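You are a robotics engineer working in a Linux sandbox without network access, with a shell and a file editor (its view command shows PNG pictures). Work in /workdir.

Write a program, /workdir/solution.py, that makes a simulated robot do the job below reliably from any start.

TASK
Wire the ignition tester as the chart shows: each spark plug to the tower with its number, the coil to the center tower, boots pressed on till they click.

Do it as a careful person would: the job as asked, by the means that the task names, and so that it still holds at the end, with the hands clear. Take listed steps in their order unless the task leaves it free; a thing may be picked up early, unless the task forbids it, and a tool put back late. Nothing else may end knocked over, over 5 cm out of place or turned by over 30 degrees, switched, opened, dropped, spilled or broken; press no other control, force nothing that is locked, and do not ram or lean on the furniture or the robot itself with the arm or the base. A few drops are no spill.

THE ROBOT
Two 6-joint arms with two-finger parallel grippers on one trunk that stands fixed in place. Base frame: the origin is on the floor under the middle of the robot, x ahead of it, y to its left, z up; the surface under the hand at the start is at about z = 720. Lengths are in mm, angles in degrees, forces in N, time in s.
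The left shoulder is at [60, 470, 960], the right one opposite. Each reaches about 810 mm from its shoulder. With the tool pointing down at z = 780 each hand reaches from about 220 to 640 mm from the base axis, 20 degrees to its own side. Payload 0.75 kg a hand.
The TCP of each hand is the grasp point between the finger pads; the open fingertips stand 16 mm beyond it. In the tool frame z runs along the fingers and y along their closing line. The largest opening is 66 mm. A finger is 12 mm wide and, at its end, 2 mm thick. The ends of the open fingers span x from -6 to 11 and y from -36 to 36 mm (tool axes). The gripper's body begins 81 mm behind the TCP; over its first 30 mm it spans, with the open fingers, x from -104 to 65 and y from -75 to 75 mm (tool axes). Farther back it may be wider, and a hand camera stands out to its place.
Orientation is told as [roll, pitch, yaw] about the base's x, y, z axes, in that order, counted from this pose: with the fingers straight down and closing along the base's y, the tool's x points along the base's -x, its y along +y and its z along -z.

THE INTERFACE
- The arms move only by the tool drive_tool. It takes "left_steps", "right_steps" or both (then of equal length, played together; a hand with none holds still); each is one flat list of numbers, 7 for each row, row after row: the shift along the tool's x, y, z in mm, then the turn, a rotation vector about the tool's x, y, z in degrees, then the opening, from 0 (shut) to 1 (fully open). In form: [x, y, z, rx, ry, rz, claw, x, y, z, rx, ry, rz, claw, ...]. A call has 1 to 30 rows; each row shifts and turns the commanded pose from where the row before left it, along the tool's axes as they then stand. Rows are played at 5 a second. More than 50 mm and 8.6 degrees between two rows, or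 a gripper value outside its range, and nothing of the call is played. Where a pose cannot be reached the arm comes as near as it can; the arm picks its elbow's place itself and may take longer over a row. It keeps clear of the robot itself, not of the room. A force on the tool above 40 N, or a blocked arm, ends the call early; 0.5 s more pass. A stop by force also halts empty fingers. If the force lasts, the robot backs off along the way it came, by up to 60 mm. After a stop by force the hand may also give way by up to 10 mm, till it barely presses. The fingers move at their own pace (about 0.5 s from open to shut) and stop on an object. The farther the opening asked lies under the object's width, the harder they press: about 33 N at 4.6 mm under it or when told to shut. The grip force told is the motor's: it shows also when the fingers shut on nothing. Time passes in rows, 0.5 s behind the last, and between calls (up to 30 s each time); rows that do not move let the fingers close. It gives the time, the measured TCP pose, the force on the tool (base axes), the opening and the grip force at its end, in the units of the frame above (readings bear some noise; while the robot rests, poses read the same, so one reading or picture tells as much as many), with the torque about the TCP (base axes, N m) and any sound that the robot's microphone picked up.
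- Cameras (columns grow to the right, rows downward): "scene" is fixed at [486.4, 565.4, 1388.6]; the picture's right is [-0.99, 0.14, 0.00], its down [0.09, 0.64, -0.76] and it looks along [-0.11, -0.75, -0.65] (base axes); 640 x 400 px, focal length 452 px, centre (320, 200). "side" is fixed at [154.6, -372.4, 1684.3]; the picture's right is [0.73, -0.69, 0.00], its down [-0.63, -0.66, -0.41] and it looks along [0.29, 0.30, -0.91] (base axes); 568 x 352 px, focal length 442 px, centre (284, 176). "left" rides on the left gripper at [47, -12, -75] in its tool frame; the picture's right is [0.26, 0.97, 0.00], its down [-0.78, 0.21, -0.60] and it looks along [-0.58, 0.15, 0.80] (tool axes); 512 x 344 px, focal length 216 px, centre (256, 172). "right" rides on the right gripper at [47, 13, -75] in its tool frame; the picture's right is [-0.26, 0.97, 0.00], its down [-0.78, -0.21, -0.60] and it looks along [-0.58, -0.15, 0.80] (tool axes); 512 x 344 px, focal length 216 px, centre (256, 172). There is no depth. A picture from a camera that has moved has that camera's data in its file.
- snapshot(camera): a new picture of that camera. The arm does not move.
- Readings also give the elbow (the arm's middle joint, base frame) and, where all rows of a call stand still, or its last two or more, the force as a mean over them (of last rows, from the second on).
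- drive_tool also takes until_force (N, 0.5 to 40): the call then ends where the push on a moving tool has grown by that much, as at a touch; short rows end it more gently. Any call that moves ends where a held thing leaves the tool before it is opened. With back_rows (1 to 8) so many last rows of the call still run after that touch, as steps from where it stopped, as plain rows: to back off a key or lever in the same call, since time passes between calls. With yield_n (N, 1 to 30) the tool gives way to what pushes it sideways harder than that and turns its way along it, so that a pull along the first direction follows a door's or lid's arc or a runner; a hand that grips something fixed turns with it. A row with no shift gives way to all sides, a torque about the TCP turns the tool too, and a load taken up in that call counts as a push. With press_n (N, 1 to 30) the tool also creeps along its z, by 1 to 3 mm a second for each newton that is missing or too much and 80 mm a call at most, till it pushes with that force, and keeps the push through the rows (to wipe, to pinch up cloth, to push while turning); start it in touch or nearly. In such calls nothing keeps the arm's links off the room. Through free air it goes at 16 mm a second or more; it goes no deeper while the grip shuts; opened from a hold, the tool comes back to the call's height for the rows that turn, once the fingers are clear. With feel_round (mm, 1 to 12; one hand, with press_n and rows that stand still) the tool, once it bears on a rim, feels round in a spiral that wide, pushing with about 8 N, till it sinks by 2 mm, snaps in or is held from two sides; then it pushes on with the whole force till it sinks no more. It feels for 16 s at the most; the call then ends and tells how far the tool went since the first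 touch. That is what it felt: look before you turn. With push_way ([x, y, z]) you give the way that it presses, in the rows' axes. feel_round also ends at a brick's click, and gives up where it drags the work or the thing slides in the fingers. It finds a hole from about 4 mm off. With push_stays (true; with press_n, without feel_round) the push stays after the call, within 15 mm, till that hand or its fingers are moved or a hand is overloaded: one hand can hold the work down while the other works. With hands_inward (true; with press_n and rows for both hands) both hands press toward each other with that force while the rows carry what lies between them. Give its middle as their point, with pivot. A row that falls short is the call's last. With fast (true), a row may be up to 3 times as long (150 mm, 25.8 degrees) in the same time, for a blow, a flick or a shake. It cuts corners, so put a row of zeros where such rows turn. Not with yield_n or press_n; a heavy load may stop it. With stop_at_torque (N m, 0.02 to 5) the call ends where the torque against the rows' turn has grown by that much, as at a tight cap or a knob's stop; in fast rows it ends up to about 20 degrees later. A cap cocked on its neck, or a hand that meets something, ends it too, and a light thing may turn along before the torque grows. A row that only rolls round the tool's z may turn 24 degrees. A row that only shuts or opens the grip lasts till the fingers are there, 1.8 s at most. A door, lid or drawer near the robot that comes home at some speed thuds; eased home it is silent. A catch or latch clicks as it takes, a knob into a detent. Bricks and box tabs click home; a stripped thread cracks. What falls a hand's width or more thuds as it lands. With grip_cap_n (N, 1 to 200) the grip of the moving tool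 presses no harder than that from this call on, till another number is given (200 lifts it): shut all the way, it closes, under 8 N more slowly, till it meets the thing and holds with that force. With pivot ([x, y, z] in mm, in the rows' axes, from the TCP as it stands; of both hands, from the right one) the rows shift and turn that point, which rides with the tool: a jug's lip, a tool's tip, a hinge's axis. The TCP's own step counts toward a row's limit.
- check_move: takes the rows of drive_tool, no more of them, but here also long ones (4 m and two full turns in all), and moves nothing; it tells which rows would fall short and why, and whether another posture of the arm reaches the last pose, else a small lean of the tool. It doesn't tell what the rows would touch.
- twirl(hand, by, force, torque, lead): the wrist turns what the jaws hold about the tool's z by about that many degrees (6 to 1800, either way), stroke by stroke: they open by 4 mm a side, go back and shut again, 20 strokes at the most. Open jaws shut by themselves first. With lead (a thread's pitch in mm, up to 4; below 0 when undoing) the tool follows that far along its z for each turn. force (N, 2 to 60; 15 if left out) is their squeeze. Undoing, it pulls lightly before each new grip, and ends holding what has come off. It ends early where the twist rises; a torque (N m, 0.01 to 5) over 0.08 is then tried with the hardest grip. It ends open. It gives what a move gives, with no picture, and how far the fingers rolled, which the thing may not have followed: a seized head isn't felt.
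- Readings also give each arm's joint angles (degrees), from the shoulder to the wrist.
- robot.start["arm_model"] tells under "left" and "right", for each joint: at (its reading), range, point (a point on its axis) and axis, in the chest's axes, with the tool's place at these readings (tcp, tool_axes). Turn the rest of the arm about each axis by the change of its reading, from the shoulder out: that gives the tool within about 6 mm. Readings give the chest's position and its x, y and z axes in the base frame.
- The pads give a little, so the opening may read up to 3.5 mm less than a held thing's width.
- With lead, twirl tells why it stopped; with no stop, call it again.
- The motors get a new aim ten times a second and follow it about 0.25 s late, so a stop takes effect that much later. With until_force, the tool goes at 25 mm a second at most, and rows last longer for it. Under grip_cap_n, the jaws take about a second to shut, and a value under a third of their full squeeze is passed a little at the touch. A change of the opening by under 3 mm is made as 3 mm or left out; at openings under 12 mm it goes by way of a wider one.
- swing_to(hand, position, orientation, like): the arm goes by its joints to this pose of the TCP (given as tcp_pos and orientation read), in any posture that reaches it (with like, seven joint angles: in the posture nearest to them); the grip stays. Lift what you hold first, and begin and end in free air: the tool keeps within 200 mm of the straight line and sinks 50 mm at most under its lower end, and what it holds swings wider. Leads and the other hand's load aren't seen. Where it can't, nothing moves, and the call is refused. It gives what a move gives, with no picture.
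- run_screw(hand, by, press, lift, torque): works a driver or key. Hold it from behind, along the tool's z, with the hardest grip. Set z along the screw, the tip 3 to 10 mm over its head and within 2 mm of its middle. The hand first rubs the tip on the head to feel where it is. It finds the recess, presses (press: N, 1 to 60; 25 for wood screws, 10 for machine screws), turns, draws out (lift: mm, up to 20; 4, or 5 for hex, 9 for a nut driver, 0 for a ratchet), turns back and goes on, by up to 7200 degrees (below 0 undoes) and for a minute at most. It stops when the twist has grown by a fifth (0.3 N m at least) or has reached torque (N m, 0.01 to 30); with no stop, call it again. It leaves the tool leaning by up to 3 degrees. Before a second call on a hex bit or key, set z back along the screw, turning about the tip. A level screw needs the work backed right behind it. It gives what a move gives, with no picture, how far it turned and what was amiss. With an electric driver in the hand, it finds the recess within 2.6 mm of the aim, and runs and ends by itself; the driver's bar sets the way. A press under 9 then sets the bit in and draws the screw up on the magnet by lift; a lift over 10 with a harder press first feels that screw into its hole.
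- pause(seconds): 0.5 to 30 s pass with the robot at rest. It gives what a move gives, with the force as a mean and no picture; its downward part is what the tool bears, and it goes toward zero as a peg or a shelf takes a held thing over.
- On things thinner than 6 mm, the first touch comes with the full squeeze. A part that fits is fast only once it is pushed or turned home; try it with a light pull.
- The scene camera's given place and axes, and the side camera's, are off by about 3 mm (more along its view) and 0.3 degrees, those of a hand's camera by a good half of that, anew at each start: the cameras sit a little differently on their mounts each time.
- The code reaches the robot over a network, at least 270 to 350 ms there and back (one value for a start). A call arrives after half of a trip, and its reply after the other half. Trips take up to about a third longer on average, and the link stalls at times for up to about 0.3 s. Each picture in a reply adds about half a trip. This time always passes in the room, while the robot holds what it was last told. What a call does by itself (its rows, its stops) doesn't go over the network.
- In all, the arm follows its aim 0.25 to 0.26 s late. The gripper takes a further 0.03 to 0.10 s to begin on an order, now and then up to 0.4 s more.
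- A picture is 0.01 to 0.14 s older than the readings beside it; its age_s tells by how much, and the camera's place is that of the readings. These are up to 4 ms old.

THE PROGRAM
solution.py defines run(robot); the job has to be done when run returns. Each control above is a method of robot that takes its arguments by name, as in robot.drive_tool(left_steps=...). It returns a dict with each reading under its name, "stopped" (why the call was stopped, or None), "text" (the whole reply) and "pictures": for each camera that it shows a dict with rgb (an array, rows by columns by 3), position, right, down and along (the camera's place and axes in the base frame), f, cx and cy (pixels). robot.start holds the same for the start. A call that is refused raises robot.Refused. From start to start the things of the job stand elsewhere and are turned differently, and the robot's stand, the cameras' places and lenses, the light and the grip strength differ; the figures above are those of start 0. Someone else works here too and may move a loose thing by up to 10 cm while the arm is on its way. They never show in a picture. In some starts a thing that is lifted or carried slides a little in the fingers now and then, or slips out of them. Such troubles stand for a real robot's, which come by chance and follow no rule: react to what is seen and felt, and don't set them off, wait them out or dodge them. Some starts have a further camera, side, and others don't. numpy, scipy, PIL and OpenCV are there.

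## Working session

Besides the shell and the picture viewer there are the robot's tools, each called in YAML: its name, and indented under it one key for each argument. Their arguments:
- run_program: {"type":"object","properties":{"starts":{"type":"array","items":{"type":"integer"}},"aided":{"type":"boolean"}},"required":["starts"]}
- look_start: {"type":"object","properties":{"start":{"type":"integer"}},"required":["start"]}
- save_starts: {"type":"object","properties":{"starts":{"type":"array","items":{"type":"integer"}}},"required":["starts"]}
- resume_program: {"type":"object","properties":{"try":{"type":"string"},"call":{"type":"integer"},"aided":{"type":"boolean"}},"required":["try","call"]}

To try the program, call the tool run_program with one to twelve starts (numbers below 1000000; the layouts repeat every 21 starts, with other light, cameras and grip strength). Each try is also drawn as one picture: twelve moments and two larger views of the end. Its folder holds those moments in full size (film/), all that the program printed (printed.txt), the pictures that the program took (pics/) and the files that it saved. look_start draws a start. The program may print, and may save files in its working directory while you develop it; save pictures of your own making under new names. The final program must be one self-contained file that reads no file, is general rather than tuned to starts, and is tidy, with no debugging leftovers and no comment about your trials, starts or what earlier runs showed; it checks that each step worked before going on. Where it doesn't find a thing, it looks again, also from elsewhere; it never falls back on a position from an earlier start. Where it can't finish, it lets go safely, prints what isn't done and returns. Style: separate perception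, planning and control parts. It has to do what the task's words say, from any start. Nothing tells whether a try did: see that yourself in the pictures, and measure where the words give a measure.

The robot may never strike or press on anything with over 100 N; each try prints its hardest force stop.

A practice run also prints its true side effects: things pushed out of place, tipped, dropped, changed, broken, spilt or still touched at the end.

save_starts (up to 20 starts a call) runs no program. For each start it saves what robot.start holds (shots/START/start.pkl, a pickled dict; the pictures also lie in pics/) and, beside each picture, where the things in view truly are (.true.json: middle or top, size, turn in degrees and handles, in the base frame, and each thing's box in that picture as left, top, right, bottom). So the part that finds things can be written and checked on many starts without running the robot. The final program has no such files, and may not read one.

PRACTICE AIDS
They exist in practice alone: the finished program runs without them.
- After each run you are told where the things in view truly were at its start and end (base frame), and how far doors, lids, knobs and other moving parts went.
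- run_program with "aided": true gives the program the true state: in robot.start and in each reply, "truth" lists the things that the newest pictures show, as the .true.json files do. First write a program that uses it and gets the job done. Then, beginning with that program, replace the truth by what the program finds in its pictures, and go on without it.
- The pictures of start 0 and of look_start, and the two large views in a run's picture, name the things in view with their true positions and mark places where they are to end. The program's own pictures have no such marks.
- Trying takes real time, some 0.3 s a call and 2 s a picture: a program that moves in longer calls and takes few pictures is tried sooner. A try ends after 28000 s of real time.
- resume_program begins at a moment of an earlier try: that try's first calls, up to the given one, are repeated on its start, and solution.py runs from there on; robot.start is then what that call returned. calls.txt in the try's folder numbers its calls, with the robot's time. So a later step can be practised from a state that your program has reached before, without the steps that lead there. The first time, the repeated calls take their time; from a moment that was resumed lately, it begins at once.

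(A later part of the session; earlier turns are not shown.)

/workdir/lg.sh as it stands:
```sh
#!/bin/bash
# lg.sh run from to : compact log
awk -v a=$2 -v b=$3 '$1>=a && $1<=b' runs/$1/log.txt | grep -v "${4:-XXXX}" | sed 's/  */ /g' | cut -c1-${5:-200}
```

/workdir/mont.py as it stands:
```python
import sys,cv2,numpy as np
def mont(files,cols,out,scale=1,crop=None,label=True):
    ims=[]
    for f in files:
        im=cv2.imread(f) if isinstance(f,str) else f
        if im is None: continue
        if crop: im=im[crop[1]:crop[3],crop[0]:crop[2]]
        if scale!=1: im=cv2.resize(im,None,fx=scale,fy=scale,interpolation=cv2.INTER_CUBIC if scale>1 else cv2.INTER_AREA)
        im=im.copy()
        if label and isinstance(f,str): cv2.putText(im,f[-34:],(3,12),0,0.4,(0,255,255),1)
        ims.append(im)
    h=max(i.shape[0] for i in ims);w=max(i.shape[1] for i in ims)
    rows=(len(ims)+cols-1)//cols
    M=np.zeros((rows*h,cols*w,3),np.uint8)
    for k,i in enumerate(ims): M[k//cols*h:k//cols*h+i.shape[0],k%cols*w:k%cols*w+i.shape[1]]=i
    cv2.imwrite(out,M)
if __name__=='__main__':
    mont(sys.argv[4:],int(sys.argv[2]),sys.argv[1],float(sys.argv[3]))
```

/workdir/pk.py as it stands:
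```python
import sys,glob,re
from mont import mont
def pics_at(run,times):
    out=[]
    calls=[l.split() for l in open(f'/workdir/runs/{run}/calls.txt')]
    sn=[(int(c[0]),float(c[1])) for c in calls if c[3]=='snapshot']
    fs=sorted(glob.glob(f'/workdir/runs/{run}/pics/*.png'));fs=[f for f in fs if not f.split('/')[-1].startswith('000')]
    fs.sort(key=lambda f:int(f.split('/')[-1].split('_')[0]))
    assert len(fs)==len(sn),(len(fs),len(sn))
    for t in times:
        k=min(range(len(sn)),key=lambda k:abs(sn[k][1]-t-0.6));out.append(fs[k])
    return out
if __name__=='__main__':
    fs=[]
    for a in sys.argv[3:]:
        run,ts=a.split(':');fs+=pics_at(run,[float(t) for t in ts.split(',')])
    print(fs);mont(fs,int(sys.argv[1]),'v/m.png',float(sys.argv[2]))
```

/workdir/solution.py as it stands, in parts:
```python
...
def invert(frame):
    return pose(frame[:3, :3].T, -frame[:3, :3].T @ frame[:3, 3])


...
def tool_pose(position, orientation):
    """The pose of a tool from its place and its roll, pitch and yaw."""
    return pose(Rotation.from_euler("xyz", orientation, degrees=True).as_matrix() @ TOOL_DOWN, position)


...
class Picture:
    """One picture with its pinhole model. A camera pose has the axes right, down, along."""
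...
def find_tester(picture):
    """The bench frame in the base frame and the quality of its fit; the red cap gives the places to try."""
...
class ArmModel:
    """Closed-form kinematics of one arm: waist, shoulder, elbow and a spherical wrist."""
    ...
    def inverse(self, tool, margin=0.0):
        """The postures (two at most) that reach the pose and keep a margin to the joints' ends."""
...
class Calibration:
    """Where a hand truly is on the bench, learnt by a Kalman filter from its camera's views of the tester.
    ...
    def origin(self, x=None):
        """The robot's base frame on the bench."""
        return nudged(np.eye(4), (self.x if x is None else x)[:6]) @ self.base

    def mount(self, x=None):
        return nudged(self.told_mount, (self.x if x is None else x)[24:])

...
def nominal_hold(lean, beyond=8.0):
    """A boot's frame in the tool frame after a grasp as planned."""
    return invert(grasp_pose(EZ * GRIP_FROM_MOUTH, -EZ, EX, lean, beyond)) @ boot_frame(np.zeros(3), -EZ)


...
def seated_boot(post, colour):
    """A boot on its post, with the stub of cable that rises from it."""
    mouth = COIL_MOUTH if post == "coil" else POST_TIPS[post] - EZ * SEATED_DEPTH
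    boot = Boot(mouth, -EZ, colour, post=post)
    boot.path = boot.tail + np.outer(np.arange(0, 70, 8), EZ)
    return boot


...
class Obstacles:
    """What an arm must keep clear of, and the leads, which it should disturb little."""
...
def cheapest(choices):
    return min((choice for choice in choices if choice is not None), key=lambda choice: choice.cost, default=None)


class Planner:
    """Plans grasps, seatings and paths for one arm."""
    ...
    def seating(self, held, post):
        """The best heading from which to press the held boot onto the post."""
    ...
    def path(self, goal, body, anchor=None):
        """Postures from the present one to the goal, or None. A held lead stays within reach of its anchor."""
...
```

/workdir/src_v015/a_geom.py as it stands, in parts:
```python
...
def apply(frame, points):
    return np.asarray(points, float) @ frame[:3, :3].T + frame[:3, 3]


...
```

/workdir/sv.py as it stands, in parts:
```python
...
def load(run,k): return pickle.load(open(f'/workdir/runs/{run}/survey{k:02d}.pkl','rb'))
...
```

```bash
cd /workdir && grep -n "SETBACK\|^[0-9]* plan\|snap" runs/015_start2/log.txt | cut -d: -f2- | cut -c1-120 | head -70
```

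```text
32 plan plug 3 right [-158. -242.    9.] 5.66  [-158.5 -236.2    9. ]
83    ! ['heard: snap']
119 plan tower 3 left [-92.  54.  25.] 3.93  [-90.9  50.7  29.8]
143 SETBACK tower 3 the way to tower 3 is blocked
179 plan tower 3 right [-133.   57.   25.] 3.39  [-131.8   53.5   29.4]
234 SETBACK tower 3 the boot is stuck on the post
265 plan tower 3 right [ 32.  31. 142.] 6.24  [ 32.   31.2 147.8]
275 SETBACK tower 3 the boot lies otherwise than it seemed
307 plan tower 3 right [ 35.  32. 141.] 7.74 [-157.7  -74.3    9. ] [ 31.6  29.7 190.7]
351 SETBACK tower 3 the way to a free place is blocked
388 plan tower 3 right [ 31.  31. 140.] 10.9  [ 30.9  30.9 146.1]
412 SETBACK tower 3 the fingers closed to 0 mm
440 plan tower 3 right [ 31.  31. 141.] 13.82  [ 31.2  30.9 147.1]
451 SETBACK tower 3 the boot lies otherwise than it seemed
483 plan tower 3 right [ 32.  31. 141.] 7.41 [-148.6  -57.5    9. ] [ 33.   27.5 191. ]
525 SETBACK tower 3 the way to a free place is blocked
561 plan tower 3 right [ 32.  33. 147.] 7.05 [-163.5  -57.8    9. ] [ 29.8  21.9 195.3]
601 SETBACK tower 3 the way to a free place is blocked
639 plan plug 2 right [-126. -346.    9.] 5.15  [-125.8 -340.5    9. ]
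691    ! ['heard: snap']
730 plan tower 2 right [-92. 116.  24.] 5.95  [-90.6 112.3  28.8]
758 SETBACK tower 2 the post is not seen where it should be
798 plan tower 2 right [-131.   68.   26.] 7.79  [-129.4   66.4   31.4]
826 SETBACK tower 2 the post is not seen where it should be
866 plan tower 2 right [-125.   11.   25.] 7.87  [-125.    11.    31.4]
911    ! ['heard: snap']
946 plan plug 4 right [-201. -355.    9.] 6.28  [-200.5 -348.6    9.7]
972 SETBACK plug 4 the way to plug 4 is blocked
1008 plan plug 4 right [ -80. -268.    9.] 6.46  [ -80.4 -262.1    9. ]
1057    ! ['heard: snap']
1093 SETBACK tower 4 the boot for it is not found
1146 plan tower 4 right [-74.   9.  26.] 4.43  [-73.4   5.9  31.3]
1191    ! ['heard: snap']
1227 plan plug 1 right [-170.  156.    9.] 13.12  [-170.5  150.1    9. ]
1274    ! ['heard: snap']
1311 plan tower 1 right [ -83. -418.   25.] 8.71  [ -82.  -414.1   29.4]
1360    ! ['heard: snap']
1399 plan center tower left [-114.  250.    9.] 13.27 [-143.8  165.6    9. ] [-107.6  249.6    9. ]
1462 plan center tower left [-137.  167.    9.] 23.94 [-110.8   68.9    9. ] [-89.1 179.4  13.9]
1532 plan center tower left [-132.   89.    9.] 12.28  [-127.8   93.2    9. ]
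1562 SETBACK center tower the way to center tower is blocked
1603 plan center tower left [-139.  164.    9.] 13.98 [-157.5   96.3    9. ] [-95.6 140.1  15.2]
1675 plan center tower right [-147.  127.   26.] 9.5  [-146.1  126.5   32.1]
1707 SETBACK center tower the arm was stopped over the post
1748 plan center tower left [-155.   85.   14.] 11.45 [-166.3  162.     9. ] [-149.7   83.5   15.1]
1814 plan center tower left [-166.  150.    9.] 17.86 [-125.4   65.2    9. ] [-162.   145.5    9. ]
1890 plan center tower right [-141.   51.   15.] 17.3 [-179.8  -66.     9. ] [-135.4   50.7   16.5]
```

```bash
cd /workdir; ./lg.sh 015_start2 195 236 'path\|look' 150; echo; ./lg.sh 015_start2 880 912 'path\|look' 150; echo;  ./lg.sh 015_start2 60 84 'path\|look' 150
```

```text
196 down [ 0.3 -0.3 0.3 -0.1 -0.3 -0.2] [ -5.5 -13.3 3.8]
197 width 17.6
203 seating -16.99 2.63 [ 53. 53.1 48. -56. 71.7 92.7]
203 hold [21.7 0.1 23.5] 57.03 0.92
205 al [-1.8 3. 23.1] [-0.4 0.3 -0.6] [2.4 3.5 3.3]
206 al [-1.4 0.4 10. ] [ 0.4 -0.1 -0.3] [-12.1 -17.4 1.8]
206 hold [21.9 0.1 23.1] 58.68 0.84
208 al [-0.9 1.1 7.5] [-0.1 -0.1 -0. ] [-1.2 -3.6 3.2]
209 al [-0.3 0.6 4. ] [ 0.1 -0. -0.1] [1.3 1.9 3.3]
210 al [ 0.1 -0.1 1. ] [ 0.4 -0.1 -0.1] [0.8 2.8 4.3]
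214 pr [ 1.1 0.2 -8.9] [ 0.1 0.4 -0.2] [-13.1 -24.5 5.2] [ 6.5 10.6 0. ]
215 pr [ 1. -0.2 -12.9] [ 1.2 0.4 -1. ] [-6.4 -9.5 7. ] [ 3. 2.1 -3. ]
217 pr [ 1. -0.2 -14.4] [-0.1 0.3 0.4] [-6.9 -9.5 7.7] [ 3.6 2.7 -3. ]
218 pr [ 1.1 0. -14.7] [-0.1 -0.1 0.2] [-5.7 -4.9 9. ] [ 3.8 3.2 -3. ]
220 pr [ 1.2 0. -15.2] [-0.1 -0.1 0.1] [-3.1 -4.7 12.3] [ 4.8 6.5 -6. ]
221 pr [ 0.9 0.3 -15.8] [0. 0. 0.1] [ 0.2 1.7 14.6] [ 7.3 9.9 -9. ]
223 pr [ 1.2 0.7 -16.8] [ 0.4 0.1 -0.4] [ -9.5 -15.8 18.6] [ 11.8 17.2 -12. ]
224 pr [ 0.9 0.7 -17.6] [ 0.6 0.2 -0.4] [-1.4 -2.3 21.3] [ 10.4 14. -15. ]
226 ! ['stopped in row 3 (right hand): the force on the tool passed its limit at 40 N (the readings are from after the stop); the commanded pose is no
226 pr [ 0.6 0.4 -18. ] [ 0.3 0.1 -0.3] [-10.8 -17.5 24.9] [0. 0. 0.]
228 pr [ 0.6 0.5 -17.8] [ 0.1 0.2 -0.1] [ 7. 12.9 -2.2] [-4.2 -4.9 1.5]
230 pr [ -0.3 0.4 -17.6] [ 0.1 0.2 -0.1] [-1.7 -7.6 -7.2] [-4.3 -3.4 3. ]
231 pr [ -0.5 0.1 -17.3] [-0.1 -0.3 0.3] [14.7 24.9 -9.9] [ -9.7 -14.2 4.5]
233 pr [ -0.5 0.1 -17.6] [-0.2 -0.3 0.4] [ 17.7 27.1 -14.9] [-5.3 -5.6 6. ]
234 ! ['stopped in row 3 (right hand): the force on the tool passed its limit at 40 N (the readings are from after the stop); the commanded pose is no
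234 pr [ -0.1 0.1 -16.7] [ 0.1 -0.3 0.2] [ 20.9 29.6 -18.2] [0. 0. 0.]
234 SETBACK tower 3 the boot is stuck on the post

880 down [-0.1 1. 0.6 0.1 -0.1 0.2] [ 8.5 21.5 -9.1]
880 down [-0.1 1. 0.6 0.1 -0.1 0.2] [ 8.5 21.5 -9.1]
882 width 17.0
887 seating 20.51 2.34 [ 40.9 27.8 93.1 -50.9 24.6 66.5]
887 hold [18.5 -0.7 24.3] 50.16 0.89
890 al [-4.4 4.8 20.5] [-0. -1.9 -1.3] [ 9.3 11. -7.2]
891 al [-1.7 2.5 19. ] [-1. -0. -0.8] [1. 2.6 4.4]
891 hold [18.4 -0.8 24.3] 50.14 0.79
893 al [-2. -1.2 6.1] [ 0.6 -0.5 -0.3] [-5.7 -7.5 3.3]
894 al [-0.5 0.2 4. ] [ 0.1 -0.1 -0.1] [-5.1 -4.8 3.7]
896 al [-0.8 3.2 3.8] [-0.4 0.2 -0.3] [ 0.3 -1. 2.4]
897 al [-0.6 -1. 0.2] [ 0.1 -0.1 -0.2] [1.2 1.8 3.7]
898 al [-1.5 -1.4 -1.7] [ 0.3 -0.4 -0.2] [-7.8 -8.2 3.6]
901 pr [ 0.5 -0.1 -7.8] [ 0.2 -0.1 -0. ] [1.3 2.9 3.7] [-3.7 -4. 0. ]
903 pr [ 0.6 0.3 -10. ] [-0.3 -0.1 0.2] [-0.8 0.4 4.6] [-3.3 -3.2 0. ]
904 pr [ 1. 0.3 -10.7] [ 0.1 0.1 -0.3] [-1.4 0.3 6.7] [-4.2 -3.9 0. ]
906 pr [ -0.2 -0.4 -16.3] [-0.4 -0. 0.2] [1.3 1.4 5.1] [-5.4 -4.6 -3. ]
907 pr [ -0. -0.4 -16.9] [ 0.3 -0.2 -0.2] [0.2 1.5 8.4] [-5. -4.7 -3. ]
908 pr [ -0. -0.5 -18.8] [-0. -0.2 0.1] [-1. -0.7 11.5] [-5.2 -4.7 -6. ]
910 pr [ -0. -0.6 -19.1] [ 0.4 0.1 -0.3] [ 0.3 1.9 12.5] [-6.2 -6. -6. ]
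911 ! ['heard: snap']
911 pr [ -0.3 -0.6 -22.6] [ 0.1 -0.1 -0. ] [ 0.8 1.9 14.2] [-6.4 -5.8 -9. ]

62 seating 3.53 1.18 [ 27.8 17.5 132.7 45. -35.8 -22. ]
62 hold [25.7 0.3 22.7] 59.84 0.97
64 al [-0.1 1.7 21.9] [-0.1 -0. -0.3] [-7.5 -4. 5.8]
65 al [ 0.3 0.4 13.4] [-0.1 0.1 -0.1] [-1.1 -1.5 4.7]
65 hold [25.4 0.2 22.8] 59.3 0.97
67 al [0.6 0.4 9.1] [ 0.2 0.1 -0.1] [-7.4 -2.9 4.1]
69 al [ 1.2 -0. 5.5] [-0.2 0.3 0.1] [-2.5 -1.5 3.9]
70 al [ 0.2 -0.8 1.7] [ 0.2 -0.1 -0.2] [0.1 1.1 3.7]
73 pr [ 0.6 -0.4 -9. ] [ 0.1 -0.1 -0. ] [-1.4 -0.2 7. ] [-2.5 -2.1 0. ]
74 pr [ 0.6 -0.1 -10.2] [-0. 0.3 0.1] [-4.8 -1.1 9.4] [-2.9 -1.7 0. ]
76 pr [ 0.2 -0.2 -11.9] [-0.2 0.2 -0.1] [ 1.5 -1.6 7.3] [-5.5 -1.8 -3. ]
77 pr [ 0.1 -0.3 -15.2] [-0.3 0.1 0.1] [-2.6 -2.1 9.7] [-4.2 -2.2 -3. ]
79 pr [ 0.4 -0.2 -16.7] [ 0.1 -0. 0.1] [-2.9 -0.1 14.7] [-5.4 -2.9 -3. ]
80 pr [ 0.2 -0.4 -17.3] [0.2 0.3 0.1] [-3.4 -1.9 15. ] [-6.7 -2.5 -6. ]
82 pr [ 0.6 -0.5 -17.9] [0.1 0.1 0. ] [-4.5 -3.9 21.6] [-8.4 -3.1 -9. ]
83 ! ['heard: snap']
83 pr [ -0.2 -0.4 -21.1] [-0. 0.1 0.2] [ 2. -0.6 24.4] [-10.7 -4.9 -12. ]
84 pr [ -0.3 -0.8 -22.5] [-0.3 -0.2 0.3] [ 0.4 0.7 24.1] [ -9.1 -4.7 -13. ]
```

```bash
cd /workdir && cat > prs.py <<'E'
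# prs.py runs : one line per press
import sys,re,glob,numpy as np
for run in sys.argv[1:]:
    post=None;rows=[]
    for l in open(f'/workdir/runs/{run}/log.txt'):
        w=l.split()
        if w[1]=='plan': post=' '.join(w[2:5]);rows=[]
        elif w[1]=='pr': rows.append([float(x) for x in re.findall(r'-?\d+\.?\d*',l)[1:]])
        elif rows and ('snap' in l or 'SETBACK' in l or w[1]=='al'):
            R=np.array(rows);print(run[4:],w[0],post,'n',len(R),'CLICK' if 'snap' in l else 'fail','z/F:',' '.join('%.0f/%.0f'%(-r[2],r[8]) for r in R[:16]),'lat',R[-1,6:8].round());rows=[];post='  again' if 'snap' not in l else 'after'
E
python prs.py 014_start3 015_start0 015_start1 015_start8 015_start13 015_start15 015_start2 | grep -v ' after ' | cut -c1-190
```

```text
start3 88 plug 3 right n 10 CLICK z/F: 9/8 10/9 14/9 15/10 16/14 17/19 17/23 18/26 18/28 20/31 lat [ 3. -0.]
start3 165 tower 3 left n 6 CLICK z/F: 4/8 13/5 14/8 15/10 16/12 17/15 lat [-0.  1.]
start3 250 plug 2 right n 8 CLICK z/F: 9/13 11/8 14/8 15/12 16/14 16/17 17/18 19/23 lat [-4. -5.]
start3 335 tower 2 right n 7 CLICK z/F: 5/6 9/8 14/8 15/7 16/9 16/12 18/17 lat [1. 2.]
start3 416 plug 4 right n 7 CLICK z/F: 9/8 10/9 14/8 16/12 17/15 17/21 19/23 lat [ 0. -0.]
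start3 508 tower 4 right n 10 fail z/F: 4/7 4/11 5/14 5/17 6/18 8/3 8/-3 7/-6 6/-12 -9/-6 lat [3. 5.]
start3 526   again n 7 CLICK z/F: 9/5 11/9 16/6 16/9 17/10 18/14 19/18 lat [6. 9.]
start3 608 plug 1 right n 8 CLICK z/F: 8/6 10/9 13/9 15/10 16/12 16/15 17/20 18/23 lat [-3. -5.]
start3 686 tower 1 left n 7 CLICK z/F: 8/6 10/8 9/8 14/8 14/11 15/15 16/18 lat [ 1. -2.]
start3 766 center tower left n 8 CLICK z/F: 2/8 3/10 12/11 14/10 15/12 15/14 16/18 16/22 lat [-6.  8.]
start0 88 plug 3 right n 8 CLICK z/F: 7/9 8/10 9/14 12/12 13/15 13/21 14/26 15/26 lat [-4. -2.]
start0 172 tower 3 left n 8 CLICK z/F: 6/4 9/7 14/6 15/9 16/13 16/16 18/21 19/24 lat [-1.  3.]
start0 265 plug 2 right n 11 CLICK z/F: 8/8 10/9 12/9 14/10 14/12 14/16 15/19 15/22 16/26 16/31 17/33 lat [9. 8.]
start0 351 tower 2 right n 10 CLICK z/F: 7/4 9/6 10/6 14/8 16/10 16/12 18/15 18/17 18/20 20/23 lat [3. 4.]
start0 492 plug 4 right n 8 CLICK z/F: 4/18 9/8 12/8 14/11 15/15 16/20 17/22 17/23 lat [ 4. -2.]
start0 626 tower 4 right n 6 CLICK z/F: 8/6 12/6 14/6 14/8 16/12 17/15 lat [3. 2.]
start0 714 plug 1 right n 9 CLICK z/F: 7/10 8/11 14/10 15/14 15/18 16/20 16/26 17/27 18/32 lat [3. 5.]
start0 797 tower 1 left n 8 CLICK z/F: 4/8 13/8 14/11 15/14 15/14 16/17 17/19 18/23 lat [-0.  2.]
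start0 1080 center tower left n 11 CLICK z/F: 7/8 9/10 10/10 16/12 17/15 18/18 19/20 20/24 20/27 21/29 22/34 lat [ 0. -3.]
start1 85 plug 3 right n 8 CLICK z/F: 9/6 11/8 13/8 15/9 16/8 17/12 18/17 19/21 lat [-3. -4.]
start1 164 tower 3 left n 6 CLICK z/F: 8/5 11/7 13/6 14/7 16/11 18/12 lat [ 0. -3.]
start1 253 plug 2 right n 9 CLICK z/F: 5/13 10/12 14/9 16/11 16/14 17/17 18/21 18/23 20/21 lat [-0.  0.]
start1 336 tower 2 right n 8 CLICK z/F: 10/5 10/6 11/8 15/8 16/8 17/11 18/17 21/18 lat [-2. -2.]
start1 423 plug 4 right n 9 CLICK z/F: 9/9 10/8 13/9 15/10 16/13 17/18 18/19 19/23 20/22 lat [-6. -1.]
start1 502 tower 4 right n 7 CLICK z/F: 9/4 11/6 14/8 15/7 16/9 17/12 18/15 lat [-2. -2.]
start1 586 plug 1 right n 7 CLICK z/F: 8/8 11/8 15/8 15/11 16/14 18/17 18/20 lat [-3. -1.]
start1 814 tower 1 right n 9 CLICK z/F: 10/5 10/6 13/8 16/9 17/11 18/16 18/20 19/22 20/26 lat [2. 2.]
start1 1114 center tower left n 9 CLICK z/F: 5/8 5/12 13/14 14/13 15/16 16/19 17/23 19/27 20/26 lat [ 1. -0.]
start8 82 plug 3 right n 9 CLICK z/F: 4/9 4/12 4/17 13/7 14/10 15/14 16/19 16/21 19/22 lat [5. 2.]
start8 164 tower 3 left n 7 CLICK z/F: 7/4 8/7 13/8 14/9 16/13 16/16 18/19 lat [-0. -1.]
start8 246 plug 2 right n 7 CLICK z/F: 4/11 4/16 14/8 15/12 16/15 16/18 16/23 lat [5. 1.]
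start8 325 tower 2 right n 5 CLICK z/F: 11/7 12/6 16/10 17/13 17/16 lat [4. 4.]
start8 411 plug 4 right n 8 CLICK z/F: 9/8 12/9 14/9 15/10 16/13 16/17 17/19 18/22 lat [-1. -2.]
start8 491 tower 4 left n 5 CLICK z/F: 8/6 10/6 11/6 15/9 16/11 lat [-2.  2.]
start8 573 plug 1 right n 7 CLICK z/F: 9/7 13/9 15/11 16/15 16/16 17/19 19/22 lat [-6. -7.]
start8 650 tower 1 left n 7 CLICK z/F: 9/7 9/7 11/10 15/12 16/12 18/16 18/17 lat [-1.  5.]
start8 869 center tower left n 8 CLICK z/F: 5/5 6/9 13/7 16/10 17/13 18/16 18/18 19/22 lat [-2.  4.]
start13 224 plug 3 right n 6 CLICK z/F: 8/8 11/8 13/9 14/11 15/16 16/19 lat [5. 1.]
start13 518 tower 3 left n 7 CLICK z/F: 8/6 11/9 14/9 14/12 15/15 15/18 16/23 lat [-6.  5.]
start13 650 plug 2 right n 8 CLICK z/F: 8/8 8/10 11/8 13/10 14/14 15/16 16/20 17/24 lat [-4. -2.]
start13 730 tower 2 right n 6 CLICK z/F: 8/4 10/8 14/5 15/9 16/11 17/16 lat [1. 3.]
start13 840 plug 4 right n 23 fail z/F: 2/17 16/3 18/7 18/9 18/12 18/15 18/19 18/20 18/25 18/30 18/35 18/31 18/34 18/32 18/38 18/34 lat [5. 3.]
start13 867   again n 11 fail z/F: 1/16 18/8 23/5 24/6 28/6 26/-9 21/-13 14/-12 7/-10 1/-11 -7/-11 lat [5. 4.]
start13 895   again n 11 fail z/F: 2/18 19/5 22/6 26/7 27/10 28/-6 25/-12 19/-12 13/-12 6/-12 -1/-11 lat [4. 3.]
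start13 922   again n 11 fail z/F: 0/14 0/14 0/21 1/22 1/26 1/28 1/25 0/4 1/-2 1/-6 -3/-11 lat [6. 5.]
start13 1014 plug 4 right n 8 CLICK z/F: 7/7 8/10 10/8 13/9 15/14 15/19 16/21 18/23 lat [-2. -2.]
start13 1280 tower 4 right n 6 CLICK z/F: 2/10 3/12 4/16 15/11 16/13 19/16 lat [2. 2.]
start13 1766 center tower left n 7 CLICK z/F: 6/6 9/5 11/6 15/6 15/9 17/12 17/12 lat [-1. -1.]
start15 86 plug 3 right n 9 CLICK z/F: 7/5 8/8 9/9 11/8 14/9 15/14 16/18 17/20 19/20 lat [-0. -1.]
start15 168 tower 3 right n 8 CLICK z/F: 9/5 10/7 12/10 15/8 15/10 15/15 16/18 17/20 lat [2. 2.]
start15 255 plug 2 right n 8 CLICK z/F: 7/10 9/9 10/11 14/11 15/18 15/22 16/24 17/26 lat [-2. -3.]
start15 332 tower 2 right n 5 CLICK z/F: 9/6 10/7 16/7 16/9 18/12 lat [-1.  1.]
start15 417 plug 4 right n 8 CLICK z/F: 9/9 9/8 12/7 15/10 15/12 16/16 17/21 17/24 lat [-0. -2.]
start15 491 tower 4 right n 6 CLICK z/F: 8/5 12/6 14/7 15/11 16/14 17/17 lat [-0.  1.]
start15 570 plug 1 right n 7 CLICK z/F: 4/14 9/16 13/12 13/14 14/16 15/20 16/25 lat [-4. -4.]
start15 699 tower 1 right n 8 CLICK z/F: 8/7 9/7 14/9 14/11 15/15 15/19 17/20 18/22 lat [1. 5.]
start2 83 plug 3 right n 7 CLICK z/F: 9/7 10/9 12/7 15/10 17/15 17/15 18/22 lat [-4. -4.]
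start2 234 tower 3 right n 14 fail z/F: 9/5 13/7 14/8 15/9 15/12 16/15 17/19 18/21 18/25 18/-2 18/-7 17/-10 18/-15 17/-18 lat [21. 30.]
start2 691 plug 2 right n 9 CLICK z/F: 9/7 10/10 10/6 13/8 15/8 16/12 17/17 18/22 18/23 lat [-2. -1.]
start2 911 tower 2 right n 7 CLICK z/F: 8/4 10/5 11/7 16/5 17/8 19/12 19/12 lat [0. 2.]
start2 1057 plug 4 right n 8 CLICK z/F: 6/11 11/8 12/14 12/16 17/11 18/19 19/25 19/28 lat [-7. -2.]
start2 1191 tower 4 right n 6 CLICK z/F: 5/8 12/8 15/6 16/8 18/11 18/12 lat [-3. -3.]
start2 1274 plug 1 right n 7 CLICK z/F: 9/7 10/9 13/8 15/9 16/12 17/15 20/17 lat [-2. -3.]
start2 1360 tower 1 right n 8 CLICK z/F: 8/5 9/8 14/9 16/10 16/13 17/15 17/20 18/22 lat [1. 0.]
```

```bash
cd /workdir && grep "SETBACK\|^[0-9]* plan\|snap\|option\|center at" runs/015_start15/log.txt | awk '$1>700 || $1<5' | sed 's/  */ /g' | cut -c1-150 | head -40; for r in 015_start0 015_start1 015_start8 015_start13 014_start3; do echo $r; grep "SETBACK center\|^[0-9]* plan center\|center at" runs/$r/log.txt | sed 's/  */ /g' | cut -c1-150; done
```

```text
0 center at 8 [4.8, 5.4, 6.8, None, None, None, None, None]
734 SETBACK center tower the boot for it is out of reach
786 plan center tower left [-82. 319. 9.] 26.05 [-134.2 -71.3 9. ] [ 50.6 231.6 69.1]
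851 plan center tower left [-188. 174. 9.] 51.11 [-174.2 101. 9. ] [-182.4 174.7 9. ]
908 plan center tower left [-168. 97. 9.] 37.53 [-163.2 192. 9. ] [-162.3 99.9 9. ]
949 SETBACK center tower the way to a free place is blocked
999 plan center tower left [-83. 184. 9.] 30.38 [-173.2 140.5 9. ] [-60.9 249.6 4. ]
1056 plan center tower right [-112. 116. 9.] 12.02 [-149.6 -36.2 9. ] [-112.8 121.9 9. ]
1118 plan center tower left [-95. 208. 9.] 28.53 [-147.7 137.7 9. ] [-93.2 213.4 9. ]
1175 plan center tower left [-90. 88. 31.] 17.29 [-165.7 -32.2 9. ] [ 7.2 218.1 48.1]
015_start0
0 center at 8 [4.5, 5.3, 6.7, None, 6.7, 6.9, 7.0, 7.9]
832 plan center tower left [-113. 245. 9.] 11.33 [-107.2 245.3 9. ]
851 SETBACK center tower the way to center tower is blocked
885 plan center tower left [ 24. 171. 32.] 29.54 [-170.1 -125.1 9. ] [ 12.7 201.5 94.5]
938 SETBACK center tower the way to a free place is blocked
973 SETBACK center tower the boot for it is not found
1025 plan center tower left [-156. 206. 13.] 12.28 [-151.7 210.5 14.6]
015_start1
0 center at 8 [5.4, 5.9, None, None, 9.7, 7.0, 5.5, 7.5]
849 plan center tower left [-115. 245. 9.] 11.83 [-109.2 244.8 9. ]
868 SETBACK center tower the way to center tower is blocked
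903 plan center tower right [ 41. 170. 9.] 19.96 [-122.6 -245. 9. ] [ -5.4 149.3 162.8]
948 SETBACK center tower the fingers closed to 17 mm
986 plan center tower left [-163. 154. 9.] 25.43 [-136.7 46.4 9. ] [ 3.3 200.6 61.8]
1060 plan center tower left [-163. 213. 9.] 22.7 [-157.1 211.3 9. ]
015_start8
0 center at 8 [9.1, 8.0, 7.7, None, 4.3, 5.1, 6.1, 7.4]
684 plan center tower left [-113. 245. 9.] 11.14 [-107.5 244.7 9. ]
702 SETBACK center tower the way to center tower is blocked
735 plan center tower left [-158. 184. 9.] 16.99 [-161.6 -20.5 9. ] [ 11.8 208.7 72.1]
817 plan center tower left [-133. 56. 9.] 20.22 [-128.5 60.6 9. ]
015_start13
0 center at 8 [5.2, 5.7, None, None, 6.7, 5.8, 5.8, 7.4]
1719 plan center tower left [-115. 265. 9.] 10.69 [-109.6 263.3 9. ]
014_start3
0 center at 8 [4.8, 5.3, None, None, 6.5, 5.7, 6.3, 7.7]
720 plan center tower left [-114. 246. 9.] 12.21 [-107.8 246. 9. ]
```

```bash
cd /workdir && export OMP_NUM_THREADS=1 OPENBLAS_NUM_THREADS=1 && ls runs/015_start15/survey*.pkl | wc -l && python sv.py 3 015_start15:10,11,12,13,14,15:s
```

```text
17
```

View /workdir/v/m.png

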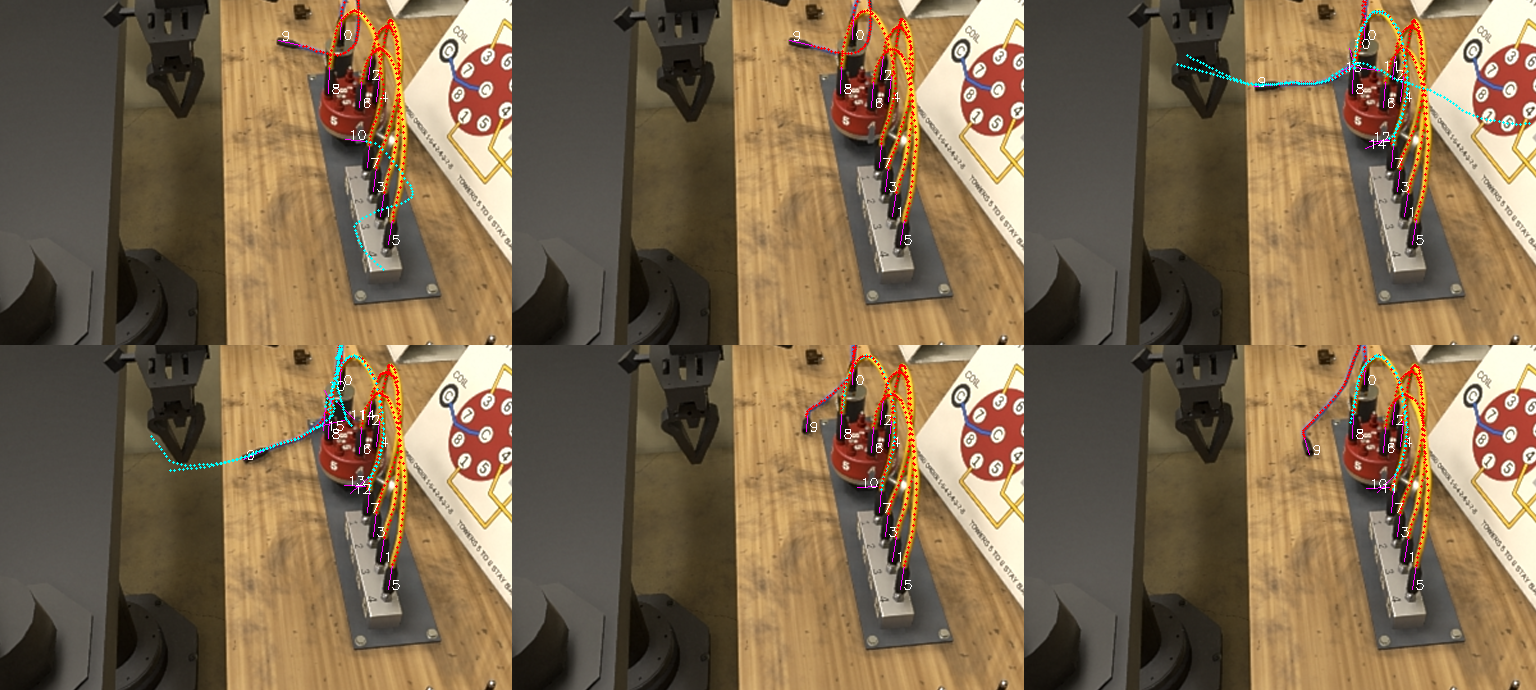

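```bash
cd /workdir && export OMP_NUM_THREADS=1 OPENBLAS_NUM_THREADS=1 && cat > lay.py <<'E'
# nominal calibrations of all saved layouts
import pickle,os
from solution import *
np.set_printoptions(precision=1,suppress=True,linewidth=200)
def benches():
    if not os.path.exists('v/benches.pkl'):
        B={}
        for s in range(20):
            st=pickle.load(open(f'shots/{s}/start.pkl','rb'));B[s]=find_tester(Picture(st['pictures']['scene']))[0]
        pickle.dump(B,open('v/benches.pkl','wb'))
    return pickle.load(open('v/benches.pkl','rb'))
def arms(s):
    st=pickle.load(open(f'shots/{s}/start.pkl','rb'));out=[]
    for side in('right','left'):
        m=ArmModel(st,side);tool=tool_pose(st[side+'_tcp_pos'],st[side+'_orientation'])
        c=Calibration(m,invert(benches()[s]),invert(tool)@Picture(st['pictures'][side]).told)
        q=min(m.inverse(tool_pose([300,.8*m.shoulder[1],1060],[0,0,0])),key=lambda q:abs(q[3]));out.append((c,q))
    return out
E
cat > t27.py <<'E'
from lay import *
import sys
orders={'A':['tower 3','tower 2','center tower','tower 4','tower 1'],'B':['tower 3','tower 2','tower 4','center tower','tower 1']}
for s in range(int(sys.argv[1]),20,2):
    A=arms(s);line=f'{s:2d} '
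    for name,order in orders.items():
        line+=' || '+name
        for k,post in enumerate(order):
            if name=='B' and k<2: continue
            boots=[seated_boot(p,'yellow') for p in order[:k]+['coil']]
            line+=' '+post[0]+post[-1]+':'
            for c,q in A:
                P=Planner(c,Obstacles(c.origin(),boots,np.zeros((0,4))),q)
                r=[P.seating(nominal_hold(l),post) for l in (48,54,60)]
                b=cheapest(r);line+=('%4.1f/%d '%(b.cost,sum(x is not None for x in r)) if b else '   -   ')
    print(line,flush=True)
E
python -c "from lay import *;benches()"; (python t27.py 0 > v/a.txt & python t27.py 1 > v/b.txt; wait); sort -n v/a.txt v/b.txt
```

```text
 0  || A t3: 3.7/3  1.4/3  t2: 1.6/3    -    cr: 1.5/3  1.4/3  t4: 1.4/3  7.8/2  t1: 1.1/3  1.1/3  || B t4: 1.4/3  5.3/3  cr: 1.5/3  1.4/3  t1: 1.1/3  1.1/3 
 1  || A t3: 3.8/3  2.2/3  t2: 1.6/3    -    cr: 1.7/3  2.9/3  t4: 1.4/3    -    t1: 1.1/3  1.1/3  || B t4: 1.4/3  9.1/2  cr: 1.7/3  2.9/3  t1: 1.1/3  1.1/3 
 2  || A t3: 3.7/3  2.3/3  t2: 1.3/3    -    cr: 1.5/3  5.4/3  t4: 1.4/3    -    t1: 1.1/3  1.1/3  || B t4: 1.4/3 13.0/1  cr: 1.5/3  5.4/3  t1: 1.1/3  1.1/3 
 3  || A t3: 5.1/3  1.8/3  t2: 2.5/3  9.4/3  cr: 2.0/3  1.5/3  t4: 1.4/3  3.6/3  t1: 1.1/3  1.1/3  || B t4: 1.4/3  3.2/3  cr: 2.7/3  1.5/3  t1: 1.1/3  1.1/3 
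 4  || A t3: 4.3/3  1.9/3  t2: 1.4/3 13.6/1  cr: 2.1/3  1.5/3  t4: 1.4/3  7.0/2  t1: 1.1/3  1.1/3  || B t4: 1.4/3  6.2/3  cr: 2.1/3  1.5/3  t1: 1.1/3  1.1/3 
 5  || A t3: 4.1/3  1.4/3  t2: 2.6/3    -    cr: 2.1/3  1.5/3  t4: 1.3/3  8.4/2  t1: 1.1/3  1.1/3  || B t4: 1.3/3  5.5/3  cr: 2.7/3  1.5/3  t1: 1.1/3  1.1/3 
 6  || A t3: 2.8/3  1.9/3  t2: 1.4/3    -    cr: 1.5/3  3.0/3  t4: 1.4/3    -    t1: 1.1/3  1.1/3  || B t4: 1.4/3  9.0/2  cr: 1.5/3  3.0/3  t1: 1.1/3  1.1/3 
 7  || A t3: 5.8/3  2.0/3  t2: 2.4/3  5.7/3  cr: 2.0/3  1.6/3  t4: 1.3/3  3.2/3  t1: 1.1/3  1.1/3  || B t4: 1.3/3  3.2/3  cr: 2.6/3  1.6/3  t1: 1.1/3  1.1/3 
 8  || A t3: 8.2/2  2.0/3  t2: 1.9/3  4.6/3  cr: 1.4/3  1.7/3  t4: 2.2/3  2.9/3  t1: 1.1/3  1.1/3  || B t4: 2.2/3  2.9/3  cr: 2.6/3  1.7/3  t1: 1.1/3  1.1/3 
 9  || A t3: 5.8/3  1.8/3  t2: 2.4/3 10.6/2  cr: 2.0/3  1.6/3  t4: 1.3/3  4.1/3  t1: 1.1/3  1.1/3  || B t4: 1.3/3  4.1/3  cr: 2.8/3  1.6/3  t1: 1.1/3  1.1/3 
10  || A t3: 3.7/3  4.0/3  t2: 1.3/3    -    cr: 1.5/3  6.5/3  t4: 1.4/3    -    t1: 1.1/3  1.1/3  || B t4: 1.4/3    -    cr: 1.5/3  6.5/3  t1: 1.1/3  1.1/3 
11  || A t3: 5.7/3  1.8/3  t2: 2.3/3 10.0/2  cr: 1.9/3  1.5/3  t4: 1.3/3  3.5/3  t1: 1.1/3  1.1/3  || B t4: 1.3/3  3.4/3  cr: 3.0/3  1.5/3  t1: 1.1/3  1.1/3 
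12  || A t3: 3.7/3  6.3/2  t2: 1.3/3    -    cr: 1.5/3  8.4/2  t4: 1.4/3    -    t1: 1.1/3  1.6/3  || B t4: 1.4/3    -    cr: 1.5/3  8.4/2  t1: 1.1/3  1.6/3 
13  || A t3: 3.9/3  1.7/3  t2: 1.3/3    -    cr: 1.8/3  1.8/3  t4: 1.4/3  7.7/2  t1: 1.1/3  1.1/3  || B t4: 1.4/3  6.6/3  cr: 2.3/3  1.8/3  t1: 1.1/3  1.1/3 
14  || A t3: 3.8/3  2.3/3  t2: 1.3/3    -    cr: 1.5/3  5.2/3  t4: 1.4/3    -    t1: 1.1/3  1.1/3  || B t4: 1.4/3 12.9/1  cr: 1.5/3  5.2/3  t1: 1.1/3  1.1/3 
15  || A t3: 3.8/3    -    t2: 2.9/3    -    cr: 1.5/3    -    t4: 1.3/3    -    t1: 1.1/3    -    || B t4: 1.3/3    -    cr: 1.5/3    -    t1: 1.1/3    -   
16  || A t3: 1.1/3    -    t2: 3.3/3    -    cr: 1.5/3    -    t4: 1.3/3    -    t1: 1.1/3    -    || B t4: 1.3/3    -    cr: 1.5/3    -    t1: 1.1/3    -   
17  || A t3: 3.6/3  1.5/3  t2: 2.1/3    -    cr: 1.6/3  1.4/3  t4: 1.4/3  7.5/3  t1: 1.1/3  1.1/3  || B t4: 1.4/3  5.3/3  cr: 1.6/3  1.4/3  t1: 1.1/3  1.1/3 
18  || A t3: 3.8/3  3.6/3  t2: 1.3/3    -    cr: 1.5/3  6.2/3  t4: 1.4/3    -    t1: 1.1/3  1.1/3  || B t4: 1.4/3    -    cr: 1.5/3  6.2/3  t1: 1.1/3  1.1/3 
19  || A t3: 3.8/3  2.6/3  t2: 1.6/3    -    cr: 1.8/3  4.6/3  t4: 1.4/3    -    t1: 1.1/3  1.1/3  || B t4: 1.4/3 10.8/1  cr: 1.8/3  4.6/3  t1: 1.1/3  1.1/3 
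```

```bash
cd /workdir; for r in 014_start3 015_start0 015_start1 015_start2 015_start8 015_start13 015_start15; do grep -H " ! " runs/$r/log.txt | grep -v "heard: snap'\]" | sed 's/runs\/01._//; s/\/log.txt//; s/(the readings are from after the stop); the commanded pose is now the measured one//' | cut -c1-330; done | head -60
```

```text
start0:409    ! ['stopped in row 3 (right hand): the held thing left the tool; the commanded pose is now the measured one']
start0:938    ! ['stopped in row 24 (left hand): the arm was blocked; the commanded pose is now the measured one']
start0:942    ! ['stopped in row 5 (left hand): the force on the tool passed its limit at 47 N ']
start0:949    ! ["left hand out of reach, approached as far as the arm can: row 10 (row 10: the arm can't take that pose from this posture; short by 19.0 mm and 6.0 degrees)"]
start0:950    ! ["left hand out of reach, approached as far as the arm can: row 1 (row 1: the arm can't take that pose from this posture; short by 14.0 mm and 4.0 degrees)"]
start0:959    ! ['heard: thud']
start0:1087    ! ['stopped in row 4 (left hand): the force on the tool passed its limit at 40 N ']
start0:1089    ! ["left hand out of reach, approached as far as the arm can: row 8 (row 8: the arm can't take that pose from this posture; short by 22.0 mm and 7.0 degrees)"]
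start1:95    ! ['heard: thud']
start1:949    ! ['stopped in row 3 (right hand): the force on the tool passed its limit at 40 N ']
start1:1036    ! ['heard: thud']
start1:1120    ! ['stopped in row 3 (left hand): the force on the tool passed its limit at 46 N ']
start2:226    ! ['stopped in row 3 (right hand): the force on the tool passed its limit at 40 N ']
start2:234    ! ['stopped in row 3 (right hand): the force on the tool passed its limit at 40 N ']
start2:349    ! ['stopped in row 3 (right hand): the force on the tool passed its limit at 40 N ']
start2:351    ! ['stopped in row 4 (right hand): the force on the tool passed its limit at 41 N ']
start2:352    ! ['stopped in row 3 (right hand): the force on the tool passed its limit at 40 N ']
start2:354    ! ['stopped in row 3 (right hand): the force on the tool passed its limit at 57 N ']
start2:355    ! ['stopped in row 3 (right hand): the force on the tool passed its limit at 50 N ']
start2:413    ! ['stopped in row 1 (right hand): the force on the tool passed its limit at 42 N ']
start2:415    ! ['stopped in row 4 (right hand): the force on the tool passed its limit at 52 N ']
start2:525    ! ['stopped in row 2 (right hand): the force on the tool passed its limit at 40 N ']
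start2:527    ! ['stopped in row 3 (right hand): the force on the tool passed its limit at 40 N ']
start2:528    ! ['stopped in row 3 (right hand): the force on the tool passed its limit at 51 N ']
start2:530    ! ['stopped in row 3 (right hand): the force on the tool passed its limit at 49 N ']
start2:601    ! ['stopped in row 2 (right hand): the force on the tool passed its limit at 40 N ']
start2:603    ! ['stopped in row 4 (right hand): the force on the tool passed its limit at 40 N ']
start2:605    ! ['stopped in row 3 (right hand): the force on the tool passed its limit at 48 N ']
start2:606    ! ['stopped in row 2 (right hand): the force on the tool passed its limit at 42 N ']
start2:972    ! ["right hand out of reach, approached as far as the arm can: row 14 (row 14: the arm can't take that pose from this posture; short by 9.0 mm and 4.0 degrees)"]
start2:1707    ! ['stopped in row 2 (right hand): the arm was blocked; the commanded pose is now the measured one']
start2:1862    ! ['left hand out of reach, approached as far as the arm can: row 13 (row 13: joint 4 at its end (1 is at the shoulder); short by 19.0 mm and 5.0 degrees)']
start13:321    ! ['left hand out of reach, approached as far as the arm can: row 2 (row 2: joint 2 at its end (1 is at the shoulder); short by 8.0 mm and 2.0 degrees)']
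start13:450    ! ['heard: thud']
start13:1024    ! ["right hand out of reach, approached as far as the arm can: row 6 (row 6: the arm can't take that pose from this posture; short by 13.0 mm and 3.0 degrees)"]
start15:949    ! ['stopped in row 19 (left hand): the force on the tool passed its limit at 40 N ']
start15:953    ! ['left hand out of reach, approached as far as the arm can: row 16 (row 16: joint 6 at its end (1 is at the shoulder); short by 3.0 mm and 6.0 degrees)']
start15:970    ! ["left hand out of reach, approached as far as the arm can: row 2 (row 2: the arm would meet the robot's body; short by 5.0 mm and 1.0 degrees)"]
```

```bash
cd /workdir && export OMP_NUM_THREADS=1 OPENBLAS_NUM_THREADS=1 && ./lg.sh 015_start2 135 146 XXX 170; ./lg.sh 015_start2 962 974 XXX 170; ./lg.sh 015_start13 1012 1030 XXX 170; grep -n "^ *[0-9]* *97[0-3]\." runs/015_start2/calls.txt | cut -c1-300; python - <<'E'
from lay import *
for s in (0,15,16,12,8):
    print(s,[apply(c.origin(),c.model.shoulder).round() for c,q in arms(s)])
print(arms(0)[0][0].model.limits.T, arms(0)[1][0].model.limits.T)
E
```

```text
136 down [-1.7 -0.8 2.7 -0.3 -0.2 -0. ] [-9.7 15.7 4.6]
137 down [-1.5 -0.4 2.9 -0.2 -0.3 -0.2] [ 7. -11.4 -4.4]
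138 width 16.8
140 path 4 2 0.0 True
143 seating -24.74 3.69 [ 54.1 55.1 46.5 -47.9 28. 49.7]
143 look left False 0.0 0 0.0
143 hold [25.1 1.8 15.7] 68.95 0.93
143 SETBACK tower 3 the way to tower 3 is blocked
143 path 4 6 0.0 True
962 down [ 1.1 1.3 -4.6 0.2 0. 0.1] [-6.4 -3.6 4.2]
963 down [ 2.3 1. 2.3 0.1 -0.5 -0.2] [-5. -1.7 5.7]
965 down [ 1.7 0.7 1.7 -0. -0.3 -0.1] [-0.9 0. -7.1]
966 width 16.4
968 path 4 2 0.0 True
972 ! ["right hand out of reach, approached as far as the arm can: row 14 (row 14: the arm can't take that pose from this posture; short by 9.0 mm and 4.0 degrees)"]
972 SETBACK plug 4 the way to plug 4 is blocked
972 path 2 0 0.0 True
1013 pr [ 1.2 0.4 -18.3] [0.2 0.4 0. ] [-2.1 -1.9 22.7] [ -5.4 -2.6 -12. ]
1014 ! ['heard: snap']
1014 pr [ 1.1 0.1 -19.5] [-0.3 0.1 0.2] [-7.6 -3.5 22.9] [ -4. -2.1 -12. ]
1016 pr [ 1.2 0.2 -20.1] [-0.2 -0.1 -0. ] [-6.5 -3.4 29.7] [ -5.9 -2.6 -13. ]
1022 path 2 0 0.0 True
1024 ! ["right hand out of reach, approached as far as the arm can: row 6 (row 6: the arm can't take that pose from this posture; short by 13.0 mm and 3.0 degrees)"]
1024 path 2 0 0.0 True
1027 look right True 0.68 278 3.07
1027 path 2 0 0.0 True
477:477 971.7 s drive_tool
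0 [array([-453., -422.,  241.]), array([-472.,  517.,  239.])]
15 [array([-486., -372.,  238.]), array([-572.,  564.,  242.])]
16 [array([-502., -334.,  239.]), array([-525.,  606.,  237.])]
12 [array([-437., -415.,  243.]), array([-547.,  519.,  242.])]
8 [array([-519., -461.,  234.]), array([-411.,  473.,  235.])]
[[-175. -104.    2. -175. -105. -175.]
 [ 175.   70.  178.  175.  126.  175.]] [[-175. -104.    2. -175. -105. -175.]
 [ 175.   70.  178.  175.  126.  175.]]
```

```bash
cd /workdir && export OMP_NUM_THREADS=1 OPENBLAS_NUM_THREADS=1 && cat > holds.py <<'E'
# collect the pictures of all hold measurements
import re,json,pickle,glob,cv2
from solution import *
from pk import pics_at
from sv import load
np.set_printoptions(precision=1,suppress=True,linewidth=200)
def holds(run):
    out=[];k=0;opts=[];last=None
    for l in open(f'runs/{run}/log.txt'):
        w=l.split();nums=lambda s:[float(x) for x in re.findall(r'-?\d+\.?\d*',s)]
        if w[1]=='boot' and w[2]=='0': k+=1;opts=[]
        if w[1]=='option': opts.append((w[2],nums(l.split('[')[1].split(']')[0]),nums(l.split(']')[1])))
        if w[1]=='plan':
            post=' '.join(w[2:4]);side=w[4];mid=nums(l.split('[')[1].split(']')[0]);o=[o for o in opts if o[0]==side and o[1]==mid];lean=o[0][2][3] if o else 54;first=True
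        if w[1]=='width': width=float(w[2])
        if w[1]=='hold' and w[0]!=last:
            last=w[0];n=nums(l)
            out.append(dict(run=run,t=n[0],post=post,side=side,lean=lean,width=width,mouth=np.array(n[1:4]),angle=n[4],q=n[5],k=k,first=first));first=False
    for h,f in zip(out,pics_at(run,[h['t'] for h in out])): h['file']=f
    return out
def picture(h):
    d=json.load(open(h['file'][:-4]+'.json'));d['rgb']=cv2.imread(h['file'])[...,::-1];p=Picture(d)
    p.mount=load(h['run'],h['k'])['cal'][h['side']=='left'].mount();return p
if __name__=='__main__':
    H=[h for r in ['014_start3']+['015_start%d'%s for s in(0,1,2,8,13,15)] for h in holds(r)]
    pickle.dump(H,open('v/holds.pkl','wb'))
    F=[h for h in H if h['first']]
    for kind in('plug','tower','center'):
        print(kind,np.array(sorted(h['angle']-h['lean'] for h in F if kind in h['post'].split()[0])).round())
    print('quality',np.array(sorted(h['q'] for h in H))[:40]*100,len(H))
    print('beyond',np.array(sorted((h['mouth'][2]*np.sin(np.radians(h['angle']))-h['mouth'][0]*np.cos(np.radians(h['angle']))) for h in F)).round())
    print('along',np.array(sorted((h['mouth'][0]*np.sin(np.radians(h['angle']))+h['mouth'][2]*np.cos(np.radians(h['angle']))) for h in F)).round())
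E
python holds.py; cat runs/015_start13/pics/$(ls runs/015_start13/pics | grep json | sed -n 20p)
```

```text
plug [-2. -2. -1. -1. -1. -1. -1. -1. -1. -1. -1. -1. -1. -1. -1. -1. -1. -1. -1. -1. -0. -0. -0. -0.  0.  1.  1.  2.  6.  9.]
tower [-2. -1. -1. -1. -1. -1. -0.  0.  0.  0.  0.  0.  0.  1.  1.  1.  1.  2.  2.  2.  2.  2.  2.  2.  3.  4.  4.  4.  5.  9.]
center [-3. -2. -2. -0.  1.  1.  4.]
quality [46. 56. 59. 59. 61. 62. 62. 62. 63. 64. 68. 68. 68. 69. 71. 72. 72. 73. 73. 73. 73. 74. 74. 75. 75. 75. 75. 75. 76. 76. 77. 78. 78. 79. 79. 80. 80. 80. 80. 80.] 137
beyond [ 4.  4.  4.  5.  5.  5.  5.  5.  5.  5.  6.  6.  6.  6.  6.  6.  6.  6.  6.  6.  6.  6.  6.  6.  6.  6.  6.  6.  6.  6.  7.  7.  7.  7.  7.  7.  7.  7.  7.  7.  7.  7.  7.  7.  7.  7.  7.  8.  8.
  8.  8.  8.  8.  8.  8.  8.  9.  9.  9.  9.  9. 10. 10. 11. 11. 11. 14.]
along [29. 29. 30. 30. 30. 30. 30. 30. 31. 31. 31. 31. 31. 31. 31. 31. 31. 31. 31. 31. 31. 32. 32. 32. 32. 32. 32. 32. 32. 32. 32. 32. 32. 32. 32. 32. 32. 32. 32. 32. 32. 32. 32. 32. 32. 32. 32. 32. 32.
 32. 33. 33. 33. 33. 33. 33. 33. 33. 34. 34. 34. 34. 35. 35. 35. 35. 36.]
{"position": [272.7, -279.0, 1140.5], "right": [0.2563, 0.9647, -0.061], "down": [0.7662, -0.1642, 0.6213], "along": [0.5894, -0.206, -0.7812], "f": 215.7, "cx": 256.0, "cy": 172.0, "age_s": 0.025}
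```

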